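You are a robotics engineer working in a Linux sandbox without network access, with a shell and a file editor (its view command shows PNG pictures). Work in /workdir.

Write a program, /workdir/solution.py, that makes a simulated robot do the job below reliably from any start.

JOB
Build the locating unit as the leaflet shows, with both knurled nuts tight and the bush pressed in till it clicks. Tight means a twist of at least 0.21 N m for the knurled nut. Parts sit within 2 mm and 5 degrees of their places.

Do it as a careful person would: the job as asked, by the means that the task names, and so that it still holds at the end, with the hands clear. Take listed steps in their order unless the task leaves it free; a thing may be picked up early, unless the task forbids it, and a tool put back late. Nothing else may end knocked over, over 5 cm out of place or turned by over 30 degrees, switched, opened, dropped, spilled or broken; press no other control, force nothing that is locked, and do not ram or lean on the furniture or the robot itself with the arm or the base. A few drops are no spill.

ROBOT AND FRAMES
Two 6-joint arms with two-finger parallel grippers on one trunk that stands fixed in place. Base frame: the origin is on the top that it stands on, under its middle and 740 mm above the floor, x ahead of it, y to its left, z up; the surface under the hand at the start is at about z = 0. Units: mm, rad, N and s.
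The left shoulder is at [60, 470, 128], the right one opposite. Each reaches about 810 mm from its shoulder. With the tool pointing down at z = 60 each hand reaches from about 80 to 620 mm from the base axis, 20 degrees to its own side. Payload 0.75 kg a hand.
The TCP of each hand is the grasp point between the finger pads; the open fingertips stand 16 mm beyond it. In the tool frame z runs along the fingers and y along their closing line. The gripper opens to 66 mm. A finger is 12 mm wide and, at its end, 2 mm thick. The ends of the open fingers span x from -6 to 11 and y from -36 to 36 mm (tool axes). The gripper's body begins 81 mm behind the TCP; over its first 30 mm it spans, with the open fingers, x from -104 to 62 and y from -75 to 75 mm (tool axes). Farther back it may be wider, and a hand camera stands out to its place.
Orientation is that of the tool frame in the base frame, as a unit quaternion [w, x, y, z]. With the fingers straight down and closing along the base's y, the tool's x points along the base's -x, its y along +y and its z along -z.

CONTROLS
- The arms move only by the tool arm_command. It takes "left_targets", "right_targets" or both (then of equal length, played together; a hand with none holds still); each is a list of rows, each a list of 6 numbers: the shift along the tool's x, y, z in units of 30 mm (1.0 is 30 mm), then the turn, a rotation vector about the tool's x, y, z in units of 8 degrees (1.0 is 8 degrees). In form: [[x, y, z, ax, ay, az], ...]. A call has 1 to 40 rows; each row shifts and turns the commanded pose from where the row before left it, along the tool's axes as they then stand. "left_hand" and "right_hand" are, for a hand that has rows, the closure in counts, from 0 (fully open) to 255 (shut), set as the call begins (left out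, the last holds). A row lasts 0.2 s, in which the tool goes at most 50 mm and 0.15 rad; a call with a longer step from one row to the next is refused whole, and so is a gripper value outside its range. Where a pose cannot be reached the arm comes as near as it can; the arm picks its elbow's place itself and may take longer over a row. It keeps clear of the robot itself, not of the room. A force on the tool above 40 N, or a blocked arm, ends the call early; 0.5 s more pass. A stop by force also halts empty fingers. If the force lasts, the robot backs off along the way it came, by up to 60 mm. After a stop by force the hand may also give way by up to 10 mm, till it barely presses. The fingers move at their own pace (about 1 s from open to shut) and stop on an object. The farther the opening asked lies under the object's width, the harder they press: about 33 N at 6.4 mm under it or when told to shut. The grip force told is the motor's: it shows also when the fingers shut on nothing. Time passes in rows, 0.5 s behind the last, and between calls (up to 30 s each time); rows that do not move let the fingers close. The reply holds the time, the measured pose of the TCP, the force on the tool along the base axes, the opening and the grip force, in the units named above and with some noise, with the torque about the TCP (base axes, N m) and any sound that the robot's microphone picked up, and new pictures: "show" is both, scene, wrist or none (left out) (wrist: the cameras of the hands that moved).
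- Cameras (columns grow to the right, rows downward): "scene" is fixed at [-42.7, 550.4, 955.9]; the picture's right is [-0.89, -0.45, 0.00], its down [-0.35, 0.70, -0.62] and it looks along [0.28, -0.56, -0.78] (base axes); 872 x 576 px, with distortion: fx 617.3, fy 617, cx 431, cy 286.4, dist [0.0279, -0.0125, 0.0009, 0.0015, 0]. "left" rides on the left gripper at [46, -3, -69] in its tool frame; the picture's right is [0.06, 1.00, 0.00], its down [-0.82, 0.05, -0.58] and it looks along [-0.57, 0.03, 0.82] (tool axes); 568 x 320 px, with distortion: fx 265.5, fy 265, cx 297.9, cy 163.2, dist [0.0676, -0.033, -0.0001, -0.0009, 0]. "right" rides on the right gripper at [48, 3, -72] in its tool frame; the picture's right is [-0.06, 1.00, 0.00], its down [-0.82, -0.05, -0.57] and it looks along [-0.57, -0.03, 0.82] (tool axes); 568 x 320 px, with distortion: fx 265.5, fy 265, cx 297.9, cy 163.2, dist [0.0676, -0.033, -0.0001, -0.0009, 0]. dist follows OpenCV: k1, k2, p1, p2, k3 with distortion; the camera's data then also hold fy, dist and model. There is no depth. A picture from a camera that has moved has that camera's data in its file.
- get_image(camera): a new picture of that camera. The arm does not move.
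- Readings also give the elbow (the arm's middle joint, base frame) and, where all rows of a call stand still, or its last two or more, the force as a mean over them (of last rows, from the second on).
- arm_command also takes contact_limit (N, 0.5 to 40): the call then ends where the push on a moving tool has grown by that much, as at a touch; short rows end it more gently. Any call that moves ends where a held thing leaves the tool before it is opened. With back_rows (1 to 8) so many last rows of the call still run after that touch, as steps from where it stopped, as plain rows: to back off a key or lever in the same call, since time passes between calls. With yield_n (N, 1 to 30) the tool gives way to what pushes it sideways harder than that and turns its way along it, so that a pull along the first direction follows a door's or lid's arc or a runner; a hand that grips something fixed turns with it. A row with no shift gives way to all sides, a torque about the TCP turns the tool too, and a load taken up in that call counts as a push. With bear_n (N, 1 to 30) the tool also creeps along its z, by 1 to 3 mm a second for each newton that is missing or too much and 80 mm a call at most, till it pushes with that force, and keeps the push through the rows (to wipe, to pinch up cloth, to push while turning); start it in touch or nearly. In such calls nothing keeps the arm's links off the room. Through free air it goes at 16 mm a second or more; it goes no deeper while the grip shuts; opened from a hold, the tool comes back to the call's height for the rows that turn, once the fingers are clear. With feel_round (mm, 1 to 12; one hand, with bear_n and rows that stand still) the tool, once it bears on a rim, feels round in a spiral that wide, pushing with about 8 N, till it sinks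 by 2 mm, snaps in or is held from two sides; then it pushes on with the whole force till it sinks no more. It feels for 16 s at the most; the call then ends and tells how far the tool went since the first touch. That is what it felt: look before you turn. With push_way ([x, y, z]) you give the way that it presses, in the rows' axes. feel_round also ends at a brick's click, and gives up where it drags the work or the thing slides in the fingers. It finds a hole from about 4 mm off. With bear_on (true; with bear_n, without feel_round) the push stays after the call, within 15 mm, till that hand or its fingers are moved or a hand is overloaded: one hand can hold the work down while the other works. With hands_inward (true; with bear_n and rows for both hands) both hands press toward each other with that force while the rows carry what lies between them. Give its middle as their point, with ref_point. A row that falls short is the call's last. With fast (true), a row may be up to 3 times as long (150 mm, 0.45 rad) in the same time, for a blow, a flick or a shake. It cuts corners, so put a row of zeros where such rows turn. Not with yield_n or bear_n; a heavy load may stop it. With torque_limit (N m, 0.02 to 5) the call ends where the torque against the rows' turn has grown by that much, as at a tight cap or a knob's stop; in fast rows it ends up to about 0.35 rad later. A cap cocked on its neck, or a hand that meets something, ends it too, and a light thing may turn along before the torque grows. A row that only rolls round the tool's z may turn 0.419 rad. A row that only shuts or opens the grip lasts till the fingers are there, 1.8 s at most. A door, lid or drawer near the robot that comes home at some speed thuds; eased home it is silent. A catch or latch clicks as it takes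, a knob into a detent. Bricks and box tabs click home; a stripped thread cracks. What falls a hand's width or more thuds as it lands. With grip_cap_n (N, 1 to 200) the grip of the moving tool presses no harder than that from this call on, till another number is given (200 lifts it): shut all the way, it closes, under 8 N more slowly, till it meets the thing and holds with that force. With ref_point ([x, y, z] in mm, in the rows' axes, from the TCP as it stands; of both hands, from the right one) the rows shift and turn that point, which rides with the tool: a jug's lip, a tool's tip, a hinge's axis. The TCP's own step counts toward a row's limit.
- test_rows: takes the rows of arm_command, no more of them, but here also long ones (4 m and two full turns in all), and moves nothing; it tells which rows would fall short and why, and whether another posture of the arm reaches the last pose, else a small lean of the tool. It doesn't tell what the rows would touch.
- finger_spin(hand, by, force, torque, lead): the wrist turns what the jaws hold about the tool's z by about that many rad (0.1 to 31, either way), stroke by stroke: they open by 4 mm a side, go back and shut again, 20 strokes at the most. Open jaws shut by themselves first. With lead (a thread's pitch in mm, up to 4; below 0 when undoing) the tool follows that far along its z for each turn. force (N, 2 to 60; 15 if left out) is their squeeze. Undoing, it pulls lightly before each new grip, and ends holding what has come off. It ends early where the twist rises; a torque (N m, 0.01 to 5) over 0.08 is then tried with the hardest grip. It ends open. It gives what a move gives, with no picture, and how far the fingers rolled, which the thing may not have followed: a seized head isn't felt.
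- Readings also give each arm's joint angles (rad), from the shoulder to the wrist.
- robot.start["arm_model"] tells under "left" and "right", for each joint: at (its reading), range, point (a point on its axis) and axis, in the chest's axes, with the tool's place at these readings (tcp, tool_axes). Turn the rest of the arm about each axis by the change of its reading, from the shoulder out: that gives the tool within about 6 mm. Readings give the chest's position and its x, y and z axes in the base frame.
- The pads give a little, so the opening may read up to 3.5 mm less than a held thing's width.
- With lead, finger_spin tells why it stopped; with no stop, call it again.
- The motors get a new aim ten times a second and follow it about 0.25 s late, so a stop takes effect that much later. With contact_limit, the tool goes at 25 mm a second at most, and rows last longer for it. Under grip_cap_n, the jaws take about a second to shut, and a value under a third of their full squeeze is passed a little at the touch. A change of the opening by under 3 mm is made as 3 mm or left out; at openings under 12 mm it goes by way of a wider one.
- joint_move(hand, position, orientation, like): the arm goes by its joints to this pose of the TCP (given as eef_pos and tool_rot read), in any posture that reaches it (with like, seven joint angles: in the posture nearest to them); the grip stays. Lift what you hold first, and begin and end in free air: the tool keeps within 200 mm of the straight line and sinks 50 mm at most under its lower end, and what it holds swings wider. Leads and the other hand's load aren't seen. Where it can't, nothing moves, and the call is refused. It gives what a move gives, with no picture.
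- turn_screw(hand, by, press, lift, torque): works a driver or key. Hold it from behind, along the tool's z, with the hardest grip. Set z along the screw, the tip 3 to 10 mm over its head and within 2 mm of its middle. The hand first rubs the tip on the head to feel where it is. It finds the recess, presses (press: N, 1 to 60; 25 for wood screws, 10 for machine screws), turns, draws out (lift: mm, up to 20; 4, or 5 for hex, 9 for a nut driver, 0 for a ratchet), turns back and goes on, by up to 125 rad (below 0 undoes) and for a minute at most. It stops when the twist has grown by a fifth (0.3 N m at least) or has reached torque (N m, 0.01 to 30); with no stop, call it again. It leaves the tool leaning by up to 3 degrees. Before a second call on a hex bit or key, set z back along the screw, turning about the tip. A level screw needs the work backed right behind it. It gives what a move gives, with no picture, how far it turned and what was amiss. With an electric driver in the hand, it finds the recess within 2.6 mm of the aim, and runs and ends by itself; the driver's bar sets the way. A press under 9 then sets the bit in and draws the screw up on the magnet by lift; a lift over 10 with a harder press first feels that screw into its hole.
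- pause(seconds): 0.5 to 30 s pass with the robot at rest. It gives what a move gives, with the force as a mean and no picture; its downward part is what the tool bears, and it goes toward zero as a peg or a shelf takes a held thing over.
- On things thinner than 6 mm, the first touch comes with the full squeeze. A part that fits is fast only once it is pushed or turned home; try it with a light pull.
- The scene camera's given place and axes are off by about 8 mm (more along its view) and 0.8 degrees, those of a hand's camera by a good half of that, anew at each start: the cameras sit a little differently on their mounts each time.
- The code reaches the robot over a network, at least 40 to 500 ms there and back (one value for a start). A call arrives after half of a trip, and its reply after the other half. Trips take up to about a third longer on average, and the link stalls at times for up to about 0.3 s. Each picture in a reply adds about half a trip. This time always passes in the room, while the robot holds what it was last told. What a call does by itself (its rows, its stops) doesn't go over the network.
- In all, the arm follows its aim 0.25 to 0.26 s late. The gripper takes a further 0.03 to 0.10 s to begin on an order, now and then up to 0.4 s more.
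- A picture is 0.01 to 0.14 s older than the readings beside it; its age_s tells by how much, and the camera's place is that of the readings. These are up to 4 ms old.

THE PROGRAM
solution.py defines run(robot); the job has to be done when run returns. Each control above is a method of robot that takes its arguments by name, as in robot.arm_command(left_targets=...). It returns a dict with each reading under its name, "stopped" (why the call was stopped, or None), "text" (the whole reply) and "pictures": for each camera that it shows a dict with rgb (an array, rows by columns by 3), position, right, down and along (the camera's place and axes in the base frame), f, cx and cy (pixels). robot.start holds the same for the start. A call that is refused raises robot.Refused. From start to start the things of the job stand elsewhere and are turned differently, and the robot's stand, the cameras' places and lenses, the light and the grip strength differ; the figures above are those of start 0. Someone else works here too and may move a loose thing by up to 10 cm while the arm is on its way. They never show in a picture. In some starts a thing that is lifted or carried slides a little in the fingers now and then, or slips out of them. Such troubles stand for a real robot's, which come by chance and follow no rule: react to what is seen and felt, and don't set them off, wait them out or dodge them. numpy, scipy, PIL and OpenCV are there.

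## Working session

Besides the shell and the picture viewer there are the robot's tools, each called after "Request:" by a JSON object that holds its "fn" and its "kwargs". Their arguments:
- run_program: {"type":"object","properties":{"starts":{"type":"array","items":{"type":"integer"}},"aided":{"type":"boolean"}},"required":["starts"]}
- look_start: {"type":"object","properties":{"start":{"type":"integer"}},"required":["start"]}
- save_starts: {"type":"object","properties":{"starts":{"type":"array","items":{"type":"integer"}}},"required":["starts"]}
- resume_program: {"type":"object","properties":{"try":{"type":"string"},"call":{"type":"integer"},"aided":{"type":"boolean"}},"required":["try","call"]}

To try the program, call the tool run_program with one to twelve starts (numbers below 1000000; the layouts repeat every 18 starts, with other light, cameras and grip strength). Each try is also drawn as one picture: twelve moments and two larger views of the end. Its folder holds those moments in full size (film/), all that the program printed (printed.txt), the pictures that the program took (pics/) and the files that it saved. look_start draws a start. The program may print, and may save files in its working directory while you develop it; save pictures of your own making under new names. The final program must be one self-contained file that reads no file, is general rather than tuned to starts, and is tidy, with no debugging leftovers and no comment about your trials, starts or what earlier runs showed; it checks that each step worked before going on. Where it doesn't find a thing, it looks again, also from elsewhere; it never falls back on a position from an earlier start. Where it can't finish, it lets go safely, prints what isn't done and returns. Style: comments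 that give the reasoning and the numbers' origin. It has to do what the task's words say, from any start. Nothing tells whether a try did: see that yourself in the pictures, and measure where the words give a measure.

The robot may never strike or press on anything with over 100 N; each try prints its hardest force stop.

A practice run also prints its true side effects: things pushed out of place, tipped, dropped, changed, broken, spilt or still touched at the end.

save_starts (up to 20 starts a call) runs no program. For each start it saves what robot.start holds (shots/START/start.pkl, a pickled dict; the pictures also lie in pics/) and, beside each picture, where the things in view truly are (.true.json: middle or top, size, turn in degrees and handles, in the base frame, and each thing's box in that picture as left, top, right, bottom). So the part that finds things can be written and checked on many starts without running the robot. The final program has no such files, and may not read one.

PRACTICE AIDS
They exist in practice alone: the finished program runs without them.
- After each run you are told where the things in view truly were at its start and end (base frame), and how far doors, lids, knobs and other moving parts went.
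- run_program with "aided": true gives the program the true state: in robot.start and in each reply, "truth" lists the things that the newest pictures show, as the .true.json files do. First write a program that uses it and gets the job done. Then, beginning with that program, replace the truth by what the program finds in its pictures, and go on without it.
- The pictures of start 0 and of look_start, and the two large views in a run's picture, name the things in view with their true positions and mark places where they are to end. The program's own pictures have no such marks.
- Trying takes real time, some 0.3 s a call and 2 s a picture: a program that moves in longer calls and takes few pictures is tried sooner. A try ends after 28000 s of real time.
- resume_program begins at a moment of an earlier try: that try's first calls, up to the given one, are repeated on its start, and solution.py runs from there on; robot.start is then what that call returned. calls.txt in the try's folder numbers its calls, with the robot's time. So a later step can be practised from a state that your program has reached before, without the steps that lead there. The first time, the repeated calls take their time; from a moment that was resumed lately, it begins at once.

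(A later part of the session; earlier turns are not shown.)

View /workdir/tmp/a.png

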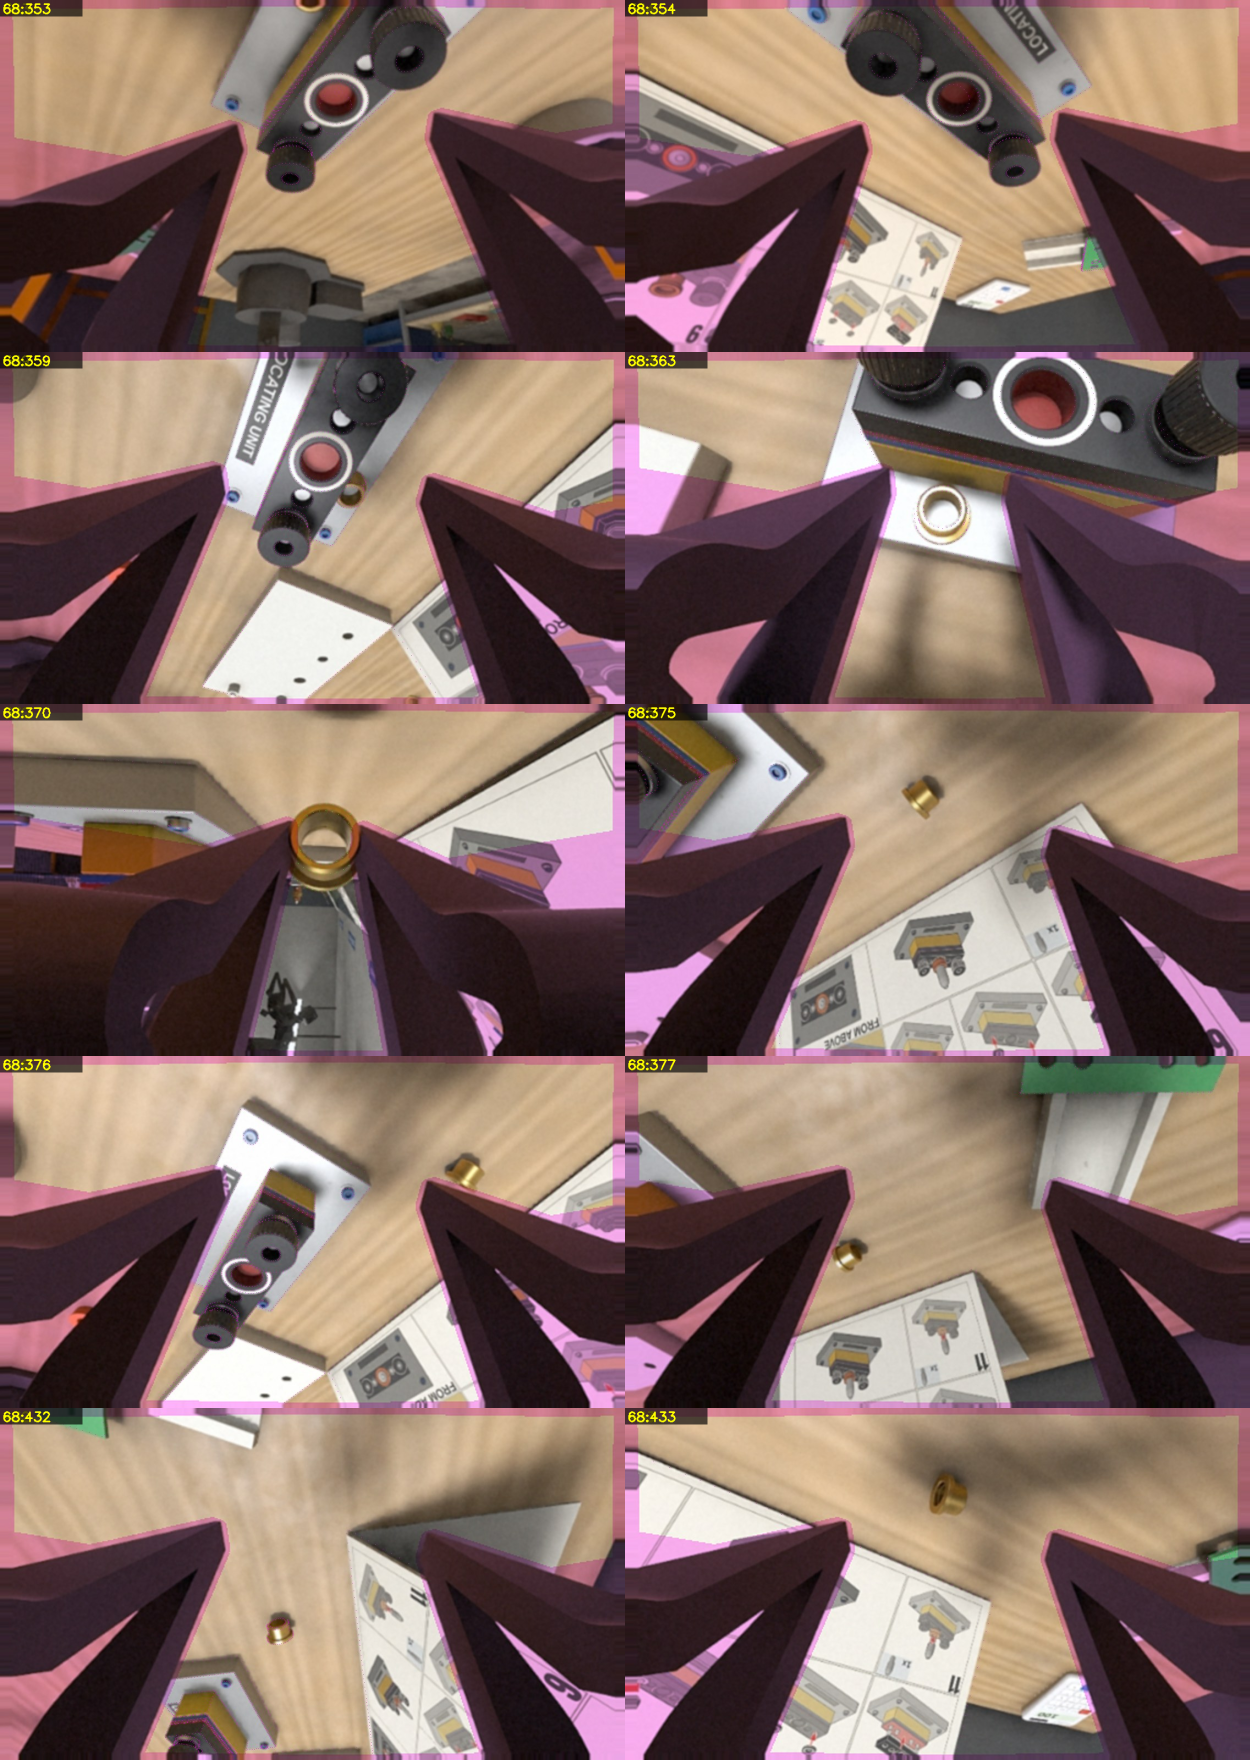

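```bash
cd /workdir; wc -l src/*.py; cat dev/cfg.py
```

```text
   113 src/a_geometry.py
   217 src/b_shapes.py
   222 src/c_vision.py
   355 src/d_world.py
   302 src/e_arm.py
   169 src/f_plan.py
   675 src/g_job.py
  2053 total
import S, numpy as np, traceback
RESUME=None   # path of a checkpoint
UPTO=99
def DROPS(start): return 0    # chance of a forced drop in a carry
def MAXCALLS(start): return 750
def install(H):
    use=S.Bench.use
    def _use(s,arm):
        if H.G['n']>MAXCALLS(H.G.get('start')): raise S.Stuck('call limit of the harness')
        return use(s,arm)
    S.Bench.use=_use
    do=S.Job.do
    def _do(s,step):
        H.checkpoint(step.kind); do(s,step)
        t=min(H.truth_of(step.kind),key=lambda t:np.linalg.norm(np.array(t[0][:2])-step.part.pose[:2,3]),default=None)
        H.print('   TRUTH',step.kind,t,'seat',s.seat(step)[:3,3].round(1))
    S.Job.do=_do
class Dropper:
    """opens the fingers at a random row of a carry"""
    def __init__(s,H,robot,p): s.H,s.r,s.p,s.rng=H,robot,p,np.random.default_rng(H.G['start']); s.start,s.Refused=robot.start,robot.Refused
    def __getattr__(s,n): return getattr(s.r,n)
    def __reduce__(s): return (type(None),())
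    def arm_command(s,**k):
        h='left' if 'left_targets' in k else 'right'; job=s.H.G['job']; arm=job.arms[h=='right']; rows=k[h+'_targets']
        if arm.held and len(rows)>17 and k['show']=='wrist' and s.rng.random()<s.p:
            n=int(s.rng.integers(2,len(rows)-3)); s.r.arm_command(**{h+'_targets':rows[:n]},show='none')
            s.r.arm_command(**{h+'_targets':rows[n:n+2],h+'_hand':int(max(0,255*(1-(arm.width+7)/66.4)))},show='none')
            r=s.r.arm_command(**{h+'_targets':[[0]*6],h+'_hand':255},show='wrist')
            s.H.print('FORCED DROP',arm.held.kind,'row',n,'of',len(rows),'at',r[h+'_eef_pos'],s.H.truth_of(arm.held.kind))
            return dict(r,stopped='forced drop')
        return s.r.arm_command(**k)
def main(H,robot):
    if DROPS(H.G['start']): robot=Dropper(H,robot,DROPS(H.G['start']))
    job=H.restore(RESUME,robot) if RESUME else S.Job(robot)
    try:
        if RESUME: H.G['n']=int(RESUME.split('/')[-1][:-4])
        else: job.prepare(); H.report(job,H.G['start']); H.print('prepared at %.0f s'%H.G['t'],job.missing(S.WANTED))
        for step in job.steps[:UPTO]:
            if not step.done: job.do(step)
        H.checkpoint('end'); H.print('ALL DONE at %.0f s'%H.G['t'])
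    except (S.Trouble,S.Stuck) as e: H.print('STOPPED',e)
    job.leave()
```

```bash
cd /workdir; cat src/a_geometry.py src/b_shapes.py
```

```text
"""Builds the locating unit: dowels, riser, blue and red shim, retainer, washers, nuts, bush, ring, pin.

The arms' readings are off by several degrees while the fits have a few tenths of a millimetre of play, so
everything rests on the cameras. Each thing has a small model whose edges are fitted to the pictures, and one
Kalman filter holds the poses of all things together with the errors of the joints and of the camera mounts.
Before a part is put in, the part and its seat are measured in the same picture, where those errors cancel.

Units are mm, rad and N. A pose is a 4 x 4 matrix; a twist is a shift followed by a rotation vector.
"""
import copy
import itertools
from contextlib import suppress
from functools import cached_property

import cv2
import numpy as np

DEG = np.pi / 180
HANDS = ('left', 'right')


# ---------------------------------------------------------------------------------------------- rigid motions

def rot_y(angle):
    c, s = np.cos(angle), np.sin(angle)
    return np.stack([c, 0 * c, s, 0 * c, 1 + 0 * c, 0 * c, -s, 0 * c, c], -1).reshape(np.shape(c) + (3, 3))


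def rot_z(angle):
    c, s = np.cos(angle), np.sin(angle)
    return np.stack([c, -s, 0 * c, s, c, 0 * c, 0 * c, 0 * c, 1 + 0 * c], -1).reshape(np.shape(c) + (3, 3))


def pose(place=(0, 0, 0), rotation=np.eye(3)):
    matrix = np.zeros(np.shape(rotation)[:-2] + (4, 4))
    matrix[..., :3, :3], matrix[..., :3, 3], matrix[..., 3, 3] = rotation, place, 1
    return matrix


def inverse(matrix):
    return pose(-matrix[:3, :3].T @ matrix[:3, 3], matrix[:3, :3].T)


def apply(matrix, points):
    return np.asarray(points, float) @ matrix[:3, :3].T + matrix[:3, 3]


def raised(matrix, height):
    return pose((0, 0, height)) @ matrix


def moved(matrix, twist):
    """The pose after a twist along its own axes."""
    return matrix @ pose(twist[:3], cv2.Rodrigues(np.array(twist[3:], float))[0])


def between(first, second):
    """The twist that takes the first pose to the second."""
    step = inverse(first) @ second
    return np.r_[step[:3, 3], cv2.Rodrigues(step[:3, :3].copy())[0].ravel()]


def adjoint(matrix):
    """Carries a small twist from a pose's own axes to those of its parent."""
    result = np.zeros((6, 6))
    result[:3, :3] = result[3:, 3:] = matrix[:3, :3]
    result[:3, 3:] = np.cross(matrix[:3, 3], matrix[:3, :3].T).T
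    return result


def heading(vector):
    return np.arctan2(vector[1], vector[0])


def unit(vectors):
    return vectors / (np.linalg.norm(vectors, axis=-1, keepdims=True) + 1e-12)


# ---------------------------------------------------------------------------------------------- the arms' build

DOWN = np.diag([-1.0, 1.0, -1.0])
SHOULDER = {'left': np.array([60.0, 470.0, 128.0]), 'right': np.array([60.0, -470.0, 128.0])}
# From robot.start['arm_model']: the elbow lies 300 mm along and 60 mm off the upper arm, the wrist 300 mm
# farther on, and the TCP 199.7 mm beyond the wrist.
UPPER_ARM, ELBOW_OFFSET, FOREARM, HAND = np.hypot(300, 60), np.arctan2(60, 300), 300.0, 199.7


def links(hand, q):
    """Each joint's axis and a point on it (waist, shoulder, elbow, forearm, pitch, roll), and the tool's pose."""
    waist = rot_z(q[0])
    elbow = SHOULDER[hand] + (waist @ rot_y(q[1] + ELBOW_OFFSET))[:, 2] * UPPER_ARM
    forearm = waist @ rot_y(q[1] + q[2]) @ rot_z(q[3])
    wrist = elbow + forearm[:, 2] * FOREARM
    tool = forearm @ rot_y(q[4]) @ rot_z(q[5])
    axes = np.array([waist[:, 2], waist[:, 1], waist[:, 1], forearm[:, 2], forearm[:, 1], tool[:, 2]])
    points = np.array([SHOULDER[hand], SHOULDER[hand], elbow, wrist, wrist, wrist])
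    return axes, points, pose(wrist + tool[:, 2] * HAND, tool)


def forward(hand, q):
    return links(hand, q)[2]


def joints_for(hand, tool):
    """Joint angles for a tool pose or an array of them, elbow up. Beyond the reach the arm is stretched out toward it."""
    x, y, z = np.moveaxis(tool[..., :3, 3] - tool[..., :3, 2] * HAND - SHOULDER[hand], -1, 0)
    bend = np.arccos(np.clip((x * x + y * y + z * z - UPPER_ARM ** 2 - FOREARM ** 2) / (2 * UPPER_ARM * FOREARM), -1, 1))
    upper = np.arctan2(np.hypot(x, y), z) - np.arctan2(FOREARM * np.sin(bend), UPPER_ARM + FOREARM * np.cos(bend))
    rest = (rot_z(np.arctan2(y, x)) @ rot_y(upper + bend)).swapaxes(-1, -2) @ tool[..., :3, :3]
    return np.stack([np.arctan2(y, x), upper - ELBOW_OFFSET, bend + ELBOW_OFFSET, np.arctan2(rest[..., 1, 2], rest[..., 0, 2]),
                     np.arccos(np.clip(rest[..., 2, 2], -1, 1)), np.arctan2(rest[..., 2, 1], -rest[..., 2, 0])], -1)


# ---------------------------------------------------------------------------------------------- models of the things

def line(start, end, spacing=3.5):
    """Edge samples, each a point and a tangent."""
    start, end = np.array(start, float), np.array(end, float)
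    count = max(2, round(np.linalg.norm(end - start) / spacing))
    along = (np.arange(count)[:, None] + 0.5) / count
    return np.c_[start + along * (end - start), np.tile(unit(end - start), (count, 1))]


def outline(corners, spacing=3.5):
    return np.vstack([line(a, b, spacing) for a, b in zip(corners, corners[1:] + corners[:1])])


def rectangle(half_x, half_y, z, x=0, spacing=3.5):
    return outline([(x + i * half_x, j * half_y, z) for i, j in ((-1, -1), (1, -1), (1, 1), (-1, 1))], spacing)


def circle(radius, z, x=0, y=0, count=16):
    angles = np.linspace(0, 2 * np.pi, max(count, round(3 * radius)), endpoint=False)
    c, s = np.cos(angles), np.sin(angles)
    return np.c_[x + radius * c, y + radius * s, z + 0 * c, -s, c, 0 * c]


def block(half_x, half_y, height, x=0):
    """A solid: its middle's pose, its half sizes, and whether it is round about its z."""
    return pose((x, 0, height / 2)), (half_x, half_y, height / 2), False


def cylinder(radius, bottom, top, x=0, y=0):
    return pose((x, y, (bottom + top) / 2)), (radius, radius, (top - bottom) / 2), True


class Solids:
    """Blocks and cylinders, for lines of sight and for distances."""

    def __init__(self, solids):
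        self.inverses = np.array([inverse(middle) for middle, _, _ in solids]).reshape(-1, 4, 4)
        self.halves = np.array([half for _, half, _ in solids], float).reshape(-1, 1, 3)
        self.round = np.array([is_round for _, _, is_round in solids], bool).reshape(-1, 1)

    def _local(self, points):
        return points @ self.inverses[:, :3, :3].transpose(0, 2, 1) + self.inverses[:, None, :3, 3]

    def hide(self, points, eye, margin=-0.5):
        """Which points are hidden from the eye. With the solids shrunk a little, their own edges are not."""
        half = self.halves + margin
        start = self._local(points)
        way = self._local(eye[None]) - start + 1e-9
        one, other = (-half - start) / way, (half - start) / way
        enter, leave = np.minimum(one, other).max(2), np.maximum(one, other).min(2)
        square = (way[..., :2] ** 2).sum(2)
        nearest = -(start[..., :2] * way[..., :2]).sum(2) / square
        chord = np.sqrt(np.maximum(nearest ** 2 - ((start[..., :2] ** 2).sum(2) - half[..., 0] ** 2) / square, 0))
        enter = np.where(self.round, np.maximum(enter, nearest - chord), enter)
        leave = np.where(self.round, np.minimum(leave, nearest + chord), leave)
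        return (np.minimum(leave, 1) > np.maximum(enter, 0)).any(0)

    def distance(self, points):
        """From each point to the nearest solid; below zero inside."""
        local = self._local(points)
        out = np.abs(local) - self.halves
        radial = np.hypot(local[..., 0], local[..., 1]) - self.halves[..., 0]
        out[..., 0] = np.where(self.round, radial, out[..., 0])
        out[..., 1] = np.where(self.round, -1e3, out[..., 1])
        return (np.linalg.norm(np.maximum(out, 0), axis=2) + np.minimum(out.max(2), 0)).min(0, initial=1e3)


class Shape:
    """A thing's solids, edges and colour, with the origin in the middle of its underside.

    turned holds (x, y, profile of radii and heights) of its round portions, whose outline depends on the view;
    skin holds points that show its colour, beside points that don't; period is the turn after which it looks
    alike (0 if it is round); contrast scales how strong an edge has to be; deck is the height of its flat top.
    """

    own = np.eye(4)    # the part's own frame, which differs once it has toppled
    by_hue, slack = False, 0.0    # whether its edges are sought in the picture's hue, and how many mm they may be off

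    def __init__(self, solids=(), edges=(), turned=(), skin=(), beside=(), colour=None, period=0.0, contrast=1.0, deck=0.0):
        self.solids, self.colour, self.period, self.contrast, self.deck = list(solids), colour, period, contrast, deck
        self.fixed_edges = np.vstack([np.zeros((0, 6)), *edges])
        self.skin, self.beside = (np.vstack([np.zeros((0, 6)), *samples])[:, :3] for samples in (skin, beside))
        flanks = [np.zeros((0, 5))]
        for x, y, profile in turned:
            for (r0, z0), (r1, z1) in zip(profile, profile[1:]):
                if z1 > z0:
                    self.solids.append(cylinder(min(r0, r1), z0, z1, x, y))
                    flanks += [[x, y, r, z, (r1 - r0) / (z1 - z0)] for r, _, z, *_ in line((r0, 0, z0), (r1, 0, z1), 2.2)]
        self.flanks = np.vstack(flanks)
        self.body = Solids(self.solids)
        self.radius = np.linalg.norm(self.fixed_edges[:, :2], axis=1).max(initial=0)

    def edges(self, eye):
        """The edge samples that the thing itself doesn't hide from an eye given in its own frame.

        A last column is 1 for a true edge and 0 for the outline of a round flank.
        """
        x, y, radius, z, slope = self.flanks.T
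        grazing = (radius + slope * (eye[2] - z)) / (np.hypot(eye[0] - x, eye[1] - y) + 1e-9)
        samples = [np.c_[self.fixed_edges, np.ones(len(self.fixed_edges))]]
        for side in (-1, 1):
            angle = np.arctan2(eye[1] - y, eye[0] - x) + side * np.arccos(np.clip(grazing, -1, 1))
            c, s = np.cos(angle), np.sin(angle)
            samples.append(np.c_[x + radius * c, y + radius * s, z, slope * c, slope * s, 1 + 0 * c, 0 * c][abs(grazing) < 0.9])
        samples = np.vstack(samples)
        return samples[~self.body.hide(samples[:, :3], eye)]


class Toppled(Shape):
    """A round part that has fallen over by so many degrees. It may be given the shape that its hue shows."""

    def __init__(self, upright, angle, in_hue=None):
        rims = upright.fixed_edges[:, :3]
        own = pose(rotation=rot_y(angle * DEG)) @ pose((0, 0, -rims[:, 2].max() / 2))
        self.upright, self.own = in_hue or upright, raised(own, -apply(own, rims)[:, 2].min())
        self.by_hue, self.slack = (True, 1.0) if in_hue else (False, 0.0)
        super().__init__([(self.own @ middle, half, is_round) for middle, half, is_round in upright.solids],
                         [self._carry(self.upright.fixed_edges)], skin=[self._carry(np.tile(self.upright.skin, 2))],
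                         colour=upright.colour, period=0 if angle == 180 else 2 * np.pi, contrast=self.upright.contrast)

    def _carry(self, samples):
        return np.c_[apply(self.own, samples[:, :3]), samples[:, 3:6] @ self.own[:3, :3].T, samples[:, 6:]]

    def edges(self, eye):
        return self._carry(self.upright.edges(apply(inverse(self.own), eye)))


def plate(thickness, colour, marks=(), bosses=()):
    """The plates are 124 x 40 mm, with holes for the studs and the dowels."""
    holes = [circle(radius, thickness, side * x) for side in (-1, 1) for x, radius in ((STUD_Y, 5.7), (DOWEL_Y, 6.3))]
    corners = [line((x, y, 0), (x, y, thickness)) for x in (-61.9, 61.9) for y in (-19.9, 19.9)]
    edges = [rectangle(62, 20, thickness), rectangle(61.5, 19.5, 0), *corners, *holes, *marks]
    skin = [line((-60, y, thickness), (60, y, thickness), 10) for y in (-14, 14)]
    return Shape([block(62, 20, thickness), *bosses], edges, skin=skin, colour=colour, period=np.pi, deck=thickness)


def round_part(profile, rims, skin, colour, contrast=1.0):
    return Shape(edges=[circle(*rim, count=26) for rim in rims], turned=[(0, 0, profile)],
                 skin=[circle(*ring) for ring in skin], colour=colour, contrast=contrast)


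def dowel(*marks):
    """It mirrors what is around it, so its outline is faint."""
    return round_part([(5.9, 0), (5.9, 65)], [(5.9, 1), (4.9, 65), *marks], [(6, 35), (6, 55)], 'steel', 0.6)


def leaflet():
    """A sheet of 421 x 303 mm leaning back by 30 degrees on a prop; the origin is under the sheet's middle."""
    sheet, prop = pose((-76, 0, 2), rot_y(30 * DEG)), pose((117, 0, 0), rot_y(-9 * DEG))
    face = [tuple(corner) for corner in apply(sheet, [(0, -210.5, 0), (0, 210.5, 0), (0, 210.5, 303), (0, -210.5, 303)])]
    slabs = [(sheet @ pose((10, 0, 151)), (10, 210, 151), False), (prop @ pose((-10, 0, 132)), (10, 210, 132), False)]
    under = block(75, 210, 60, 35)    # nothing is sought beneath the sheet
    return Shape([*slabs, under], [outline(face, 9)], colour='white', period=2 * np.pi, contrast=1.5, beside=[line((-95, -200, 0), (-95, 200, 0), 20)],
                 skin=[line(*apply(sheet, [(-1, -200, up), (-1, 200, up)]), 40) for up in (30, 120, 210, 285)])


# All sizes were measured by fitting these models to close pictures from many sides.
BASE_TOP, BOARD_TOP, RAIL_TOP, STUD_TOP = 24.0, 22.0, 20.0, 90.0
DOWEL_Y, STUD_Y = 26.0, 48.0
SHAPES = {
    'base': Shape([block(54.5, 89.5, BASE_TOP)],
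                  [rectangle(54.3, 89.2, BASE_TOP), rectangle(54.6, 89.5, 0, spacing=7), rectangle(6.9, 45, BASE_TOP, -42.1)]
                  + [circle(6.5, BASE_TOP, 0, y) for y in (-DOWEL_Y, DOWEL_Y)]
                  + [circle(3.9, STUD_TOP, 0, y) for y in (-STUD_Y, STUD_Y)]
                  + [circle(5, 28.3, x, y) for x in (-41, 41) for y in (-76, 76)],
                  turned=[(0, y, [(4.8, BASE_TOP), (4.8, STUD_TOP)]) for y in (-STUD_Y, STUD_Y)],
                  skin=[rectangle(27, 82, BASE_TOP, spacing=15), line((48, -60, BASE_TOP), (48, 60, BASE_TOP), 15)],
                  colour='steel', period=2 * np.pi, deck=BASE_TOP),
    'board': Shape([block(130, 75, BOARD_TOP)], [rectangle(129.6, 74.6, BOARD_TOP, spacing=6), rectangle(129.6, 74.4, 0, spacing=12)],
                   skin=[rectangle(122, 67, BOARD_TOP, spacing=25), line((-100, 0, BOARD_TOP), (100, 0, BOARD_TOP), 25)],
                   beside=[rectangle(145, 90, 0, spacing=25)], colour='white', period=np.pi, deck=BOARD_TOP),
    'leaflet': leaflet(),
    'rails': Shape([block(5, 38, RAIL_TOP, x) for x in (-33, 33)]),
    'wall': Shape([block(100, 1000, 1000, 550)]),    # in the frame of the base, which is screwed to the top
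    'riser': plate(30, 'yellow'),
    'blue shim': plate(5, 'blue'),
    'green shim': plate(4, 'green'),
    'red shim': plate(3, 'red'),
    'retainer': plate(14, 'black', [circle(11.5, 14), circle(14.85, 14.5), circle(18, 14.5)], [cylinder(17.5, 10, 14)]),
    'dowel': dowel(),
    'washer': round_part([(12.8, 0), (12.8, 4)], [(12.8, 0.5), (12.7, 3.9), (5.7, 4)], [(9.5, 4)], 'steel'),
    'nut': round_part([(10, 0), (10, 6), (15.05, 6), (15.05, 20)], [(5.4, 0), (9.8, 0), (14.9, 6), (14.75, 20), (5.4, 20)],
                      [(8, 0), (12.5, 6), (15.1, 13), (10, 20)], 'black'),
    'bush': round_part([(11.3, 0), (11.3, 13.5), (13.8, 13.5), (13.8, 17)], [(8.5, 0), (11.3, 1.2), (13.7, 17), (8.5, 17)],
                       [(11, 17), (11.3, 6)], 'brass'),
    'ring': round_part([(16.9, 0), (16.9, 12)], [(16.85, 0), (16.85, 11.7), (8.4, 11.7)], [(12.7, 12)], 'orange'),
    'pin': round_part([(7.7, 0), (7.7, 27), (11.45, 27), (11.45, 56), (9, 66), (4, 74)], [(7.7, 0), (11.45, 27), (4, 74)],
                      [(11.45, 45), (10.2, 61), (6.5, 70)], 'polished'),
}
# Where parts are kept, by what lies under them: the dowels stand in holes of the board, whose dark rim shows
# better than they do, the washers lie on its posts, and the shims on two rails.
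KEPT = {('dowel', 'board'): (dowel((7.6, 17)), 5.0), ('washer', 'board'): (SHAPES['washer'], 34.0),
        **{(kind, None): (SHAPES[kind], RAIL_TOP) for kind in SHAPES if 'shim' in kind}}
# How a part that has slipped out may lie: on its side or upside down. The bush's flange keeps its axis aslant.
TOPPLED = {kind: [Toppled(SHAPES[kind], angle) for angle in angles]
           for kind, angles in (('dowel', [90]), ('pin', [90]), ('ring', [90]), ('nut', [90, 180]), ('bush', [79.5, 180]))}
TOPPLED['nut'][0].colour = 'dark'    # on its side it shows mostly its knurl, which takes on the tint of the wood
# A dowel that lies on the wood mirrors it along its sides, so the steel's hue shows in a strip only 8 to 11 mm wide.
ON_WOOD = {TOPPLED['dowel'][0]: Toppled(SHAPES['dowel'], 90, round_part(
    [(4.7, 1), (4.7, 64)], [(4.7, 1), (4.7, 64)], [(5.9, 15), (5.9, 50)], 'steel'))}
# The robot's own stand: the camera mast at the origin, and each arm's foot plate and turret.
STAND = [cylinder(50, 0, 50), cylinder(35, 50, 400, -10)] + [
    cylinder(radius, 0, top, *SHOULDER[hand][:2]) for hand in HANDS for radius, top in ((105, 15), (70, 130))]


def finger_outline(width, side):
    """A finger as its hand's camera sees it (tool frame): down its back, round its tip and up its inner edge."""
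    corners = np.array([(14.79, 14.87, -15), (9.01, 2.17, 14), (7.5, 0, 15.35), (0, 0, 15.1), (-1.38, 0, 14), (-21.18, 5.53, -40)])
    return (corners + (0, width / 2, 0)) * (1, side, 1)


def fingers(width):
    outlines = [finger_outline(width, side) for side in (-1, 1)]
    return Shape(edges=[line(corners[i], corners[i + 1], 1.5) for corners in outlines for i in (0, 2, 4)], contrast=4)
```

```bash
cd /workdir; cat src/c_vision.py
```

```text
# ---------------------------------------------------------------------------------------------- pictures

# Ranges of log(red / green), log(blue / green) and log(green), each less that of the wooden top in the same
# camera, which takes out the light and the colour cast. They were read off the things in many pictures.
COLOURS = {
    'wood': ((-0.05, 0.07), (-0.1, 0.06), (-0.6, 0.4)),
    'white': ((-0.26, -0.12), (0.17, 0.36), (-0.25, 1.0)),
    'steel': ((-0.3, -0.12), (0.19, 0.45), (-0.5, 1.0)),
    'polished': ((-0.3, 0.02), (0.0, 0.45), (-0.8, 0.8)),
    'black': ((-0.32, -0.08), (0.17, 0.5), (-2.5, -0.15)),
    'dark': ((-0.32, 0.05), (-0.08, 0.5), (-2.5, -0.6)),
    'yellow': ((-0.26, 0.1), (-2.0, -0.32), (-0.8, 0.8)),
    'brass': ((-0.2, 0.1), (-2.0, 0.3), (-0.8, 0.9)),
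    'orange': ((0.2, 0.8), (-1.0, 0.05), (-1.0, 0.5)),
    'red': ((0.38, 1.5), (0.17, 0.5), (-1.3, 0.3)),
    'green': ((-1.8, -0.65), (-0.4, 0.25), (-0.6, 0.6)),
    'blue': ((-1.5, -0.48), (0.65, 1.4), (-1.2, 0.4)),
}
MIRRORS = ('steel', 'polished')    # these take on the colour of what is next to them


def sample(image, pixels, how=cv2.INTER_LINEAR):
    pixels = pixels.astype(np.float32)
    return cv2.remap(image, pixels[..., 0], pixels[..., 1], how)


class View:
    """A picture freed of its distortion. Poses are given in the camera's frame."""

    def __init__(self, picture, camera):
        self.camera = camera
        self.focal, self.centre = np.array([picture['f'], picture['fy']]), np.array([picture['cx'], picture['cy']])
        matrix = np.array([[self.focal[0], 0, self.centre[0]], [0, self.focal[1], self.centre[1]], [0, 0, 1]])
        height, width = picture['rgb'].shape[:2]
        u, v = cv2.initUndistortRectifyMap(matrix, np.array(picture['dist'], float), None, matrix, (width, height), cv2.CV_32F)
        straight = cv2.remap(picture['rgb'].astype(np.float32), u, v, cv2.INTER_CUBIC, borderMode=cv2.BORDER_REPLICATE)
        self.image = np.maximum(cv2.GaussianBlur(straight, (0, 0), 0.7), 0)
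        self.valid = ((u > 2) & (u < width - 3) & (v > 2) & (v < height - 3)).astype(np.uint8)
        self.valid[[0, -1]] = self.valid[:, [0, -1]] = 0
        self.frame = self.valid.copy()
        # Slopes are taken as a share of the brightness around, so that an edge in the shade counts as well.
        self.brightness = cv2.GaussianBlur(self.image.mean(2), (0, 0), 4) + 40
        self.slopes = [cv2.Sobel(self.image, -1, i, 1 - i, scale=1 / 8) for i in (1, 0)]
        self.wood = np.zeros(3)
        self.likeness = {}

    def project(self, points):
        return points[..., :2] / np.maximum(points[..., 2:], 1) * self.focal + self.centre

    def shows(self, points):
        pixels = np.clip(self.project(points).round(), 0, np.array(self.valid.shape[::-1]) - 1).astype(int)
        return (self.valid[pixels[..., 1], pixels[..., 0]] > 0) & (points[..., 2] > 20)

    def normals(self, points, tangents):
        along = unit(self.project(points + 0.1 * tangents) - self.project(points))
        return np.c_[-along[:, 1], along[:, 0]]

    def variant(self, **changes):
        """A copy with some fields changed, less what was worked out from them."""
        view = copy.copy(self)
        view.__dict__ = {name: value for name, value in vars(self).items() if name not in ('ridges', 'by_hue')}
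        view.__dict__.update(changes, likeness={})
        return view

    def without_fingers(self, tool, width, outline_only=False):
        """A held part lies between the fingers, so they can't hide it; for it only their outline is left out."""
        valid = self.frame.copy()
        for side in (-1, 1):
            corners = self.project(apply(tool, finger_outline(width, side)))
            # Behind its tapered end a finger widens and fills the picture's lower corner.
            back = corners[0] + 0.15 * (corners[0] - corners[1])
            beyond = [corners[-1] + 3 * (corners[-1] - corners[-2]), (back[0] + side * 900, 2000), back + (side * 900, -150), back]
            polygon = [np.vstack([corners, beyond]).round().astype(np.int32)]
            if not outline_only:
                cv2.fillPoly(valid, polygon, 0)
            cv2.polylines(valid, polygon, True, 0, 5 if outline_only else 7)
        return self.variant(valid=valid)

    @cached_property
    def by_hue(self):
        """The view with the edges of its hue alone. Steel stands out from the wood in it, and its highlights don't."""
        hue = cv2.GaussianBlur(self.tints[..., 0] - self.tints[..., 1], (0, 0), 0.7)
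        slopes = [cv2.Sobel(hue, -1, i, 1 - i, scale=1 / 8) * self.brightness for i in (1, 0)]
        return self.variant(slopes=[np.dstack([slope, 0 * slope]) for slope in slopes])

    @cached_property
    def tints(self):
        red, green, blue = np.log(self.image + 10).transpose(2, 0, 1)
        return np.dstack([red - green, blue - green, green])

    def like(self, colour):
        """How well each pixel fits a colour, from 0 to 1."""
        if colour not in self.likeness:
            low, high = np.array(COLOURS[colour]).T + self.wood
            outside = np.maximum(np.maximum(low - self.tints, self.tints - high), 0) / (0.06, 0.08, 0.15)
            self.likeness[colour] = (np.exp(-0.5 * (outside ** 2).sum(2)) * self.valid).astype(np.float32)
        return self.likeness[colour]

    @staticmethod
    def strength(contrast):
        """Grain and noise stay under about 1.5 % of the brightness a pixel; 5 % is a clear edge."""
        return np.clip((contrast - 0.015) / 0.035, 0, 1)

    @cached_property
    def ridges(self):
        """Thin edges as vectors at twice their angle, so that clutter of all directions sums to nothing."""
        across, down = self.slopes
        double = np.dstack([(across ** 2 - down ** 2).sum(2), 2 * (across * down).sum(2)])
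        size = np.sqrt(np.linalg.norm(double, axis=2))
        angle = 0.5 * np.arctan2(double[..., 1], double[..., 0])
        grid, step = np.dstack(np.indices(size.shape)[::-1]), np.dstack([np.cos(angle), np.sin(angle)])
        crest = (size >= sample(size, grid + step)) & (size > sample(size, grid - step))
        return (unit(double) * (self.strength(size / self.brightness) * crest * self.valid)[..., None]).astype(np.float32)

    def crossings(self, pixels, normals, reach, contrast):
        """The edges met along each normal: their offsets in pixels and their strengths."""
        offsets = np.arange(-reach, reach + 0.1, 0.5)
        path = pixels[:, None] + offsets[:, None] * normals[:, None]
        across, down = (sample(slope, path, cv2.INTER_CUBIC) for slope in self.slopes)
        nx, ny = normals.T[:, :, None, None]
        size, skew = np.linalg.norm(across * nx + down * ny, axis=2), np.linalg.norm(across * ny - down * nx, axis=2)
        before, here, after = size[:, :-2], size[:, 1:-1], size[:, 2:]
        crest = (here > before) & (here >= after) & (here > 1.6 * skew[:, 1:-1])
        crest &= sample(self.valid, path[:, 1:-1], cv2.INTER_NEAREST) > 0
        peak = np.clip(0.25 * (before - after) / np.minimum(before - 2 * here + after, -1e-6), -0.5, 0.5)
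        return offsets[1:-1] + peak, crest * self.strength(here / contrast / np.maximum(sample(self.brightness, path[:, 1:-1]), 40))


class Match:
    """A shape fitted to the edges in a view.

    It starts from one pose and is held near the expected one by that pose's covariance. The outcome: pose,
    information (what the picture alone tells about it), seen (the share of its edges in sight), quality (the
    share of those that were found), rims (the same without the flanks, which fit as well when the thing slides
    along them) and colour (how well its skin has the right one).
    """

    def __init__(self, view, shape, start, expected, covariance, others, reach):
        view = view.by_hue if shape.by_hue else view
        self.view, self.shape, self.pose = view, shape, start
        self.seen = self.quality = self.rims = self.colour = self.strain = 0.0
        firmness = np.linalg.inv(covariance)
        # Each sample is drawn to the edges near it; "near" narrows from the reach down to under a pixel, or the slack.
        slack = max(1.0, shape.slack * view.focal[0] / max(start[2, 3], 50))
        for widths in np.geomspace(max(reach / 2, slack), 0.7 * slack, 12).reshape(4, 3):
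            samples = shape.edges(inverse(self.pose)[:3, 3])
            in_sight = self._in_sight(samples[:, :3], others)
            self.seen, samples = in_sight.sum() / max(len(samples), 1), samples[in_sight]
            if len(samples) < 10:
                self.seen = 0.0
                return
            points, rotation = apply(self.pose, samples[:, :3]), self.pose[:3, :3]
            pixels, normals = view.project(points), view.normals(points, samples[:, 3:6] @ rotation.T)
            pull = normals * view.focal / points[:, 2:]
            pull = np.c_[pull, -(pull * points[:, :2]).sum(1) / points[:, 2]] @ rotation
            jacobian = np.c_[pull, np.cross(samples[:, :3], pull)]
            offsets, strengths = view.crossings(pixels, normals, np.ceil(2 * widths[0]) + 1, shape.contrast)
            # Neighbouring samples err alike, so all together count as 40 at most, of half a pixel each.
            trust = min(1, 40 / len(samples), len(np.unique(pixels // 3, axis=0)) / len(samples)) / (0.5 * slack) ** 2
            step, strain = np.zeros(6), between(expected, self.pose)
            for width in np.repeat(widths, 2):
                near = strengths * np.exp(-0.5 * ((offsets - (jacobian @ step)[:, None]) / width) ** 2)
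                total = near.sum(1) + 1e-9
                weighted = jacobian.T * (trust * total / (total + 0.25))
                self.information, pull = weighted @ jacobian, weighted @ ((near * offsets).sum(1) / total)
                step = np.linalg.solve(self.information + firmness, pull - firmness @ strain)
            self.pose, self.pull = moved(self.pose, step), pull - self.information @ step
        found = (strengths * (abs(offsets - (jacobian @ step)[:, None]) < slack)).max(1)
        self.quality, self.rims = found.mean(), found @ samples[:, 6] / max(samples[:, 6].sum(), 1)
        self.strain = np.sqrt((strain + step) @ firmness @ (strain + step))
        self.colour = self._likeness(shape.skin, others, 1) * (1 - self._likeness(shape.beside, others, 0))

    def _likeness(self, points, others, unseen):
        points = points[~self.shape.body.hide(points, inverse(self.pose)[:3, 3])]
        points = apply(self.pose, points[self._in_sight(points, others)])
        return sample(self.view.like(self.shape.colour), self.view.project(points)[None]).mean() if len(points) else unseen

    @property
    def merit(self):
        return (self.quality + self.rims) / 2 * (0.5 + 0.5 * self.colour) * min(1, 0.5 + self.seen) - 0.01 * self.strain

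    @property
    def convincing(self):
        return self.seen > 0.15 and self.quality > 0.5 and self.strain < 6 and (self.colour > 0.4 or self.shape.colour in MIRRORS)

    @property
    def sure(self):
        return self.seen > 0.4 and self.quality > 0.7

    def _in_sight(self, points, others):
        points = apply(self.pose, points)
        return self.view.shows(points) & ~others.hide(points, np.zeros(3))


def best_shifts(view, shape, starts, plane, radius):
    """Slides each start pose over a disc in a plane (two unit vectors); gives (score, pose), the best first."""
    view = view.by_hue if shape.by_hue else view
    pixel = max(starts[0][2, 3], 50) / view.focal[0]
    blur = float(np.clip(radius / pixel / 8, 1.5, 5).round(0))
    key = ('ridges', blur)
    if key not in view.likeness:
        view.likeness[key] = cv2.GaussianBlur(view.ridges, (0, 0), blur) * np.float32(2.5 * blur)
    steps = np.arange(-radius, radius + 1e-6, radius / np.ceil(radius / (1.4 * blur * pixel)))
    shifts = np.array([(a, b) for a in steps for b in steps if np.hypot(a, b) <= radius + 1e-6]) @ plane
    found = []
    for start in starts:
        eye = inverse(start)[:3, 3]
        samples = shape.edges(eye)
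        samples = samples[::len(samples) // 130 + 1]
        points = apply(start, samples[:, :3])
        nx, ny = view.normals(points, samples[:, 3:6] @ start[:3, :3].T).T
        ridges = sample(view.likeness[key], view.project(points + shifts[:, None]))
        scores = np.minimum(ridges[..., 0] * (nx * nx - ny * ny) + ridges[..., 1] * 2 * nx * ny, 1).mean(1)
        skin = apply(start, shape.skin[~shape.body.hide(shape.skin, eye)])
        if len(skin):
            scores *= 0.2 + sample(view.like(shape.colour), view.project(skin + shifts[:, None])).mean(1)
        if len(shape.beside):
            scores *= 1 - sample(view.like(shape.colour), view.project(apply(start, shape.beside) + shifts[:, None])).mean(1)
        found.append((scores.max(), pose(shifts[scores.argmax()]) @ start))
    return sorted(found, key=lambda entry: -entry[0])
```

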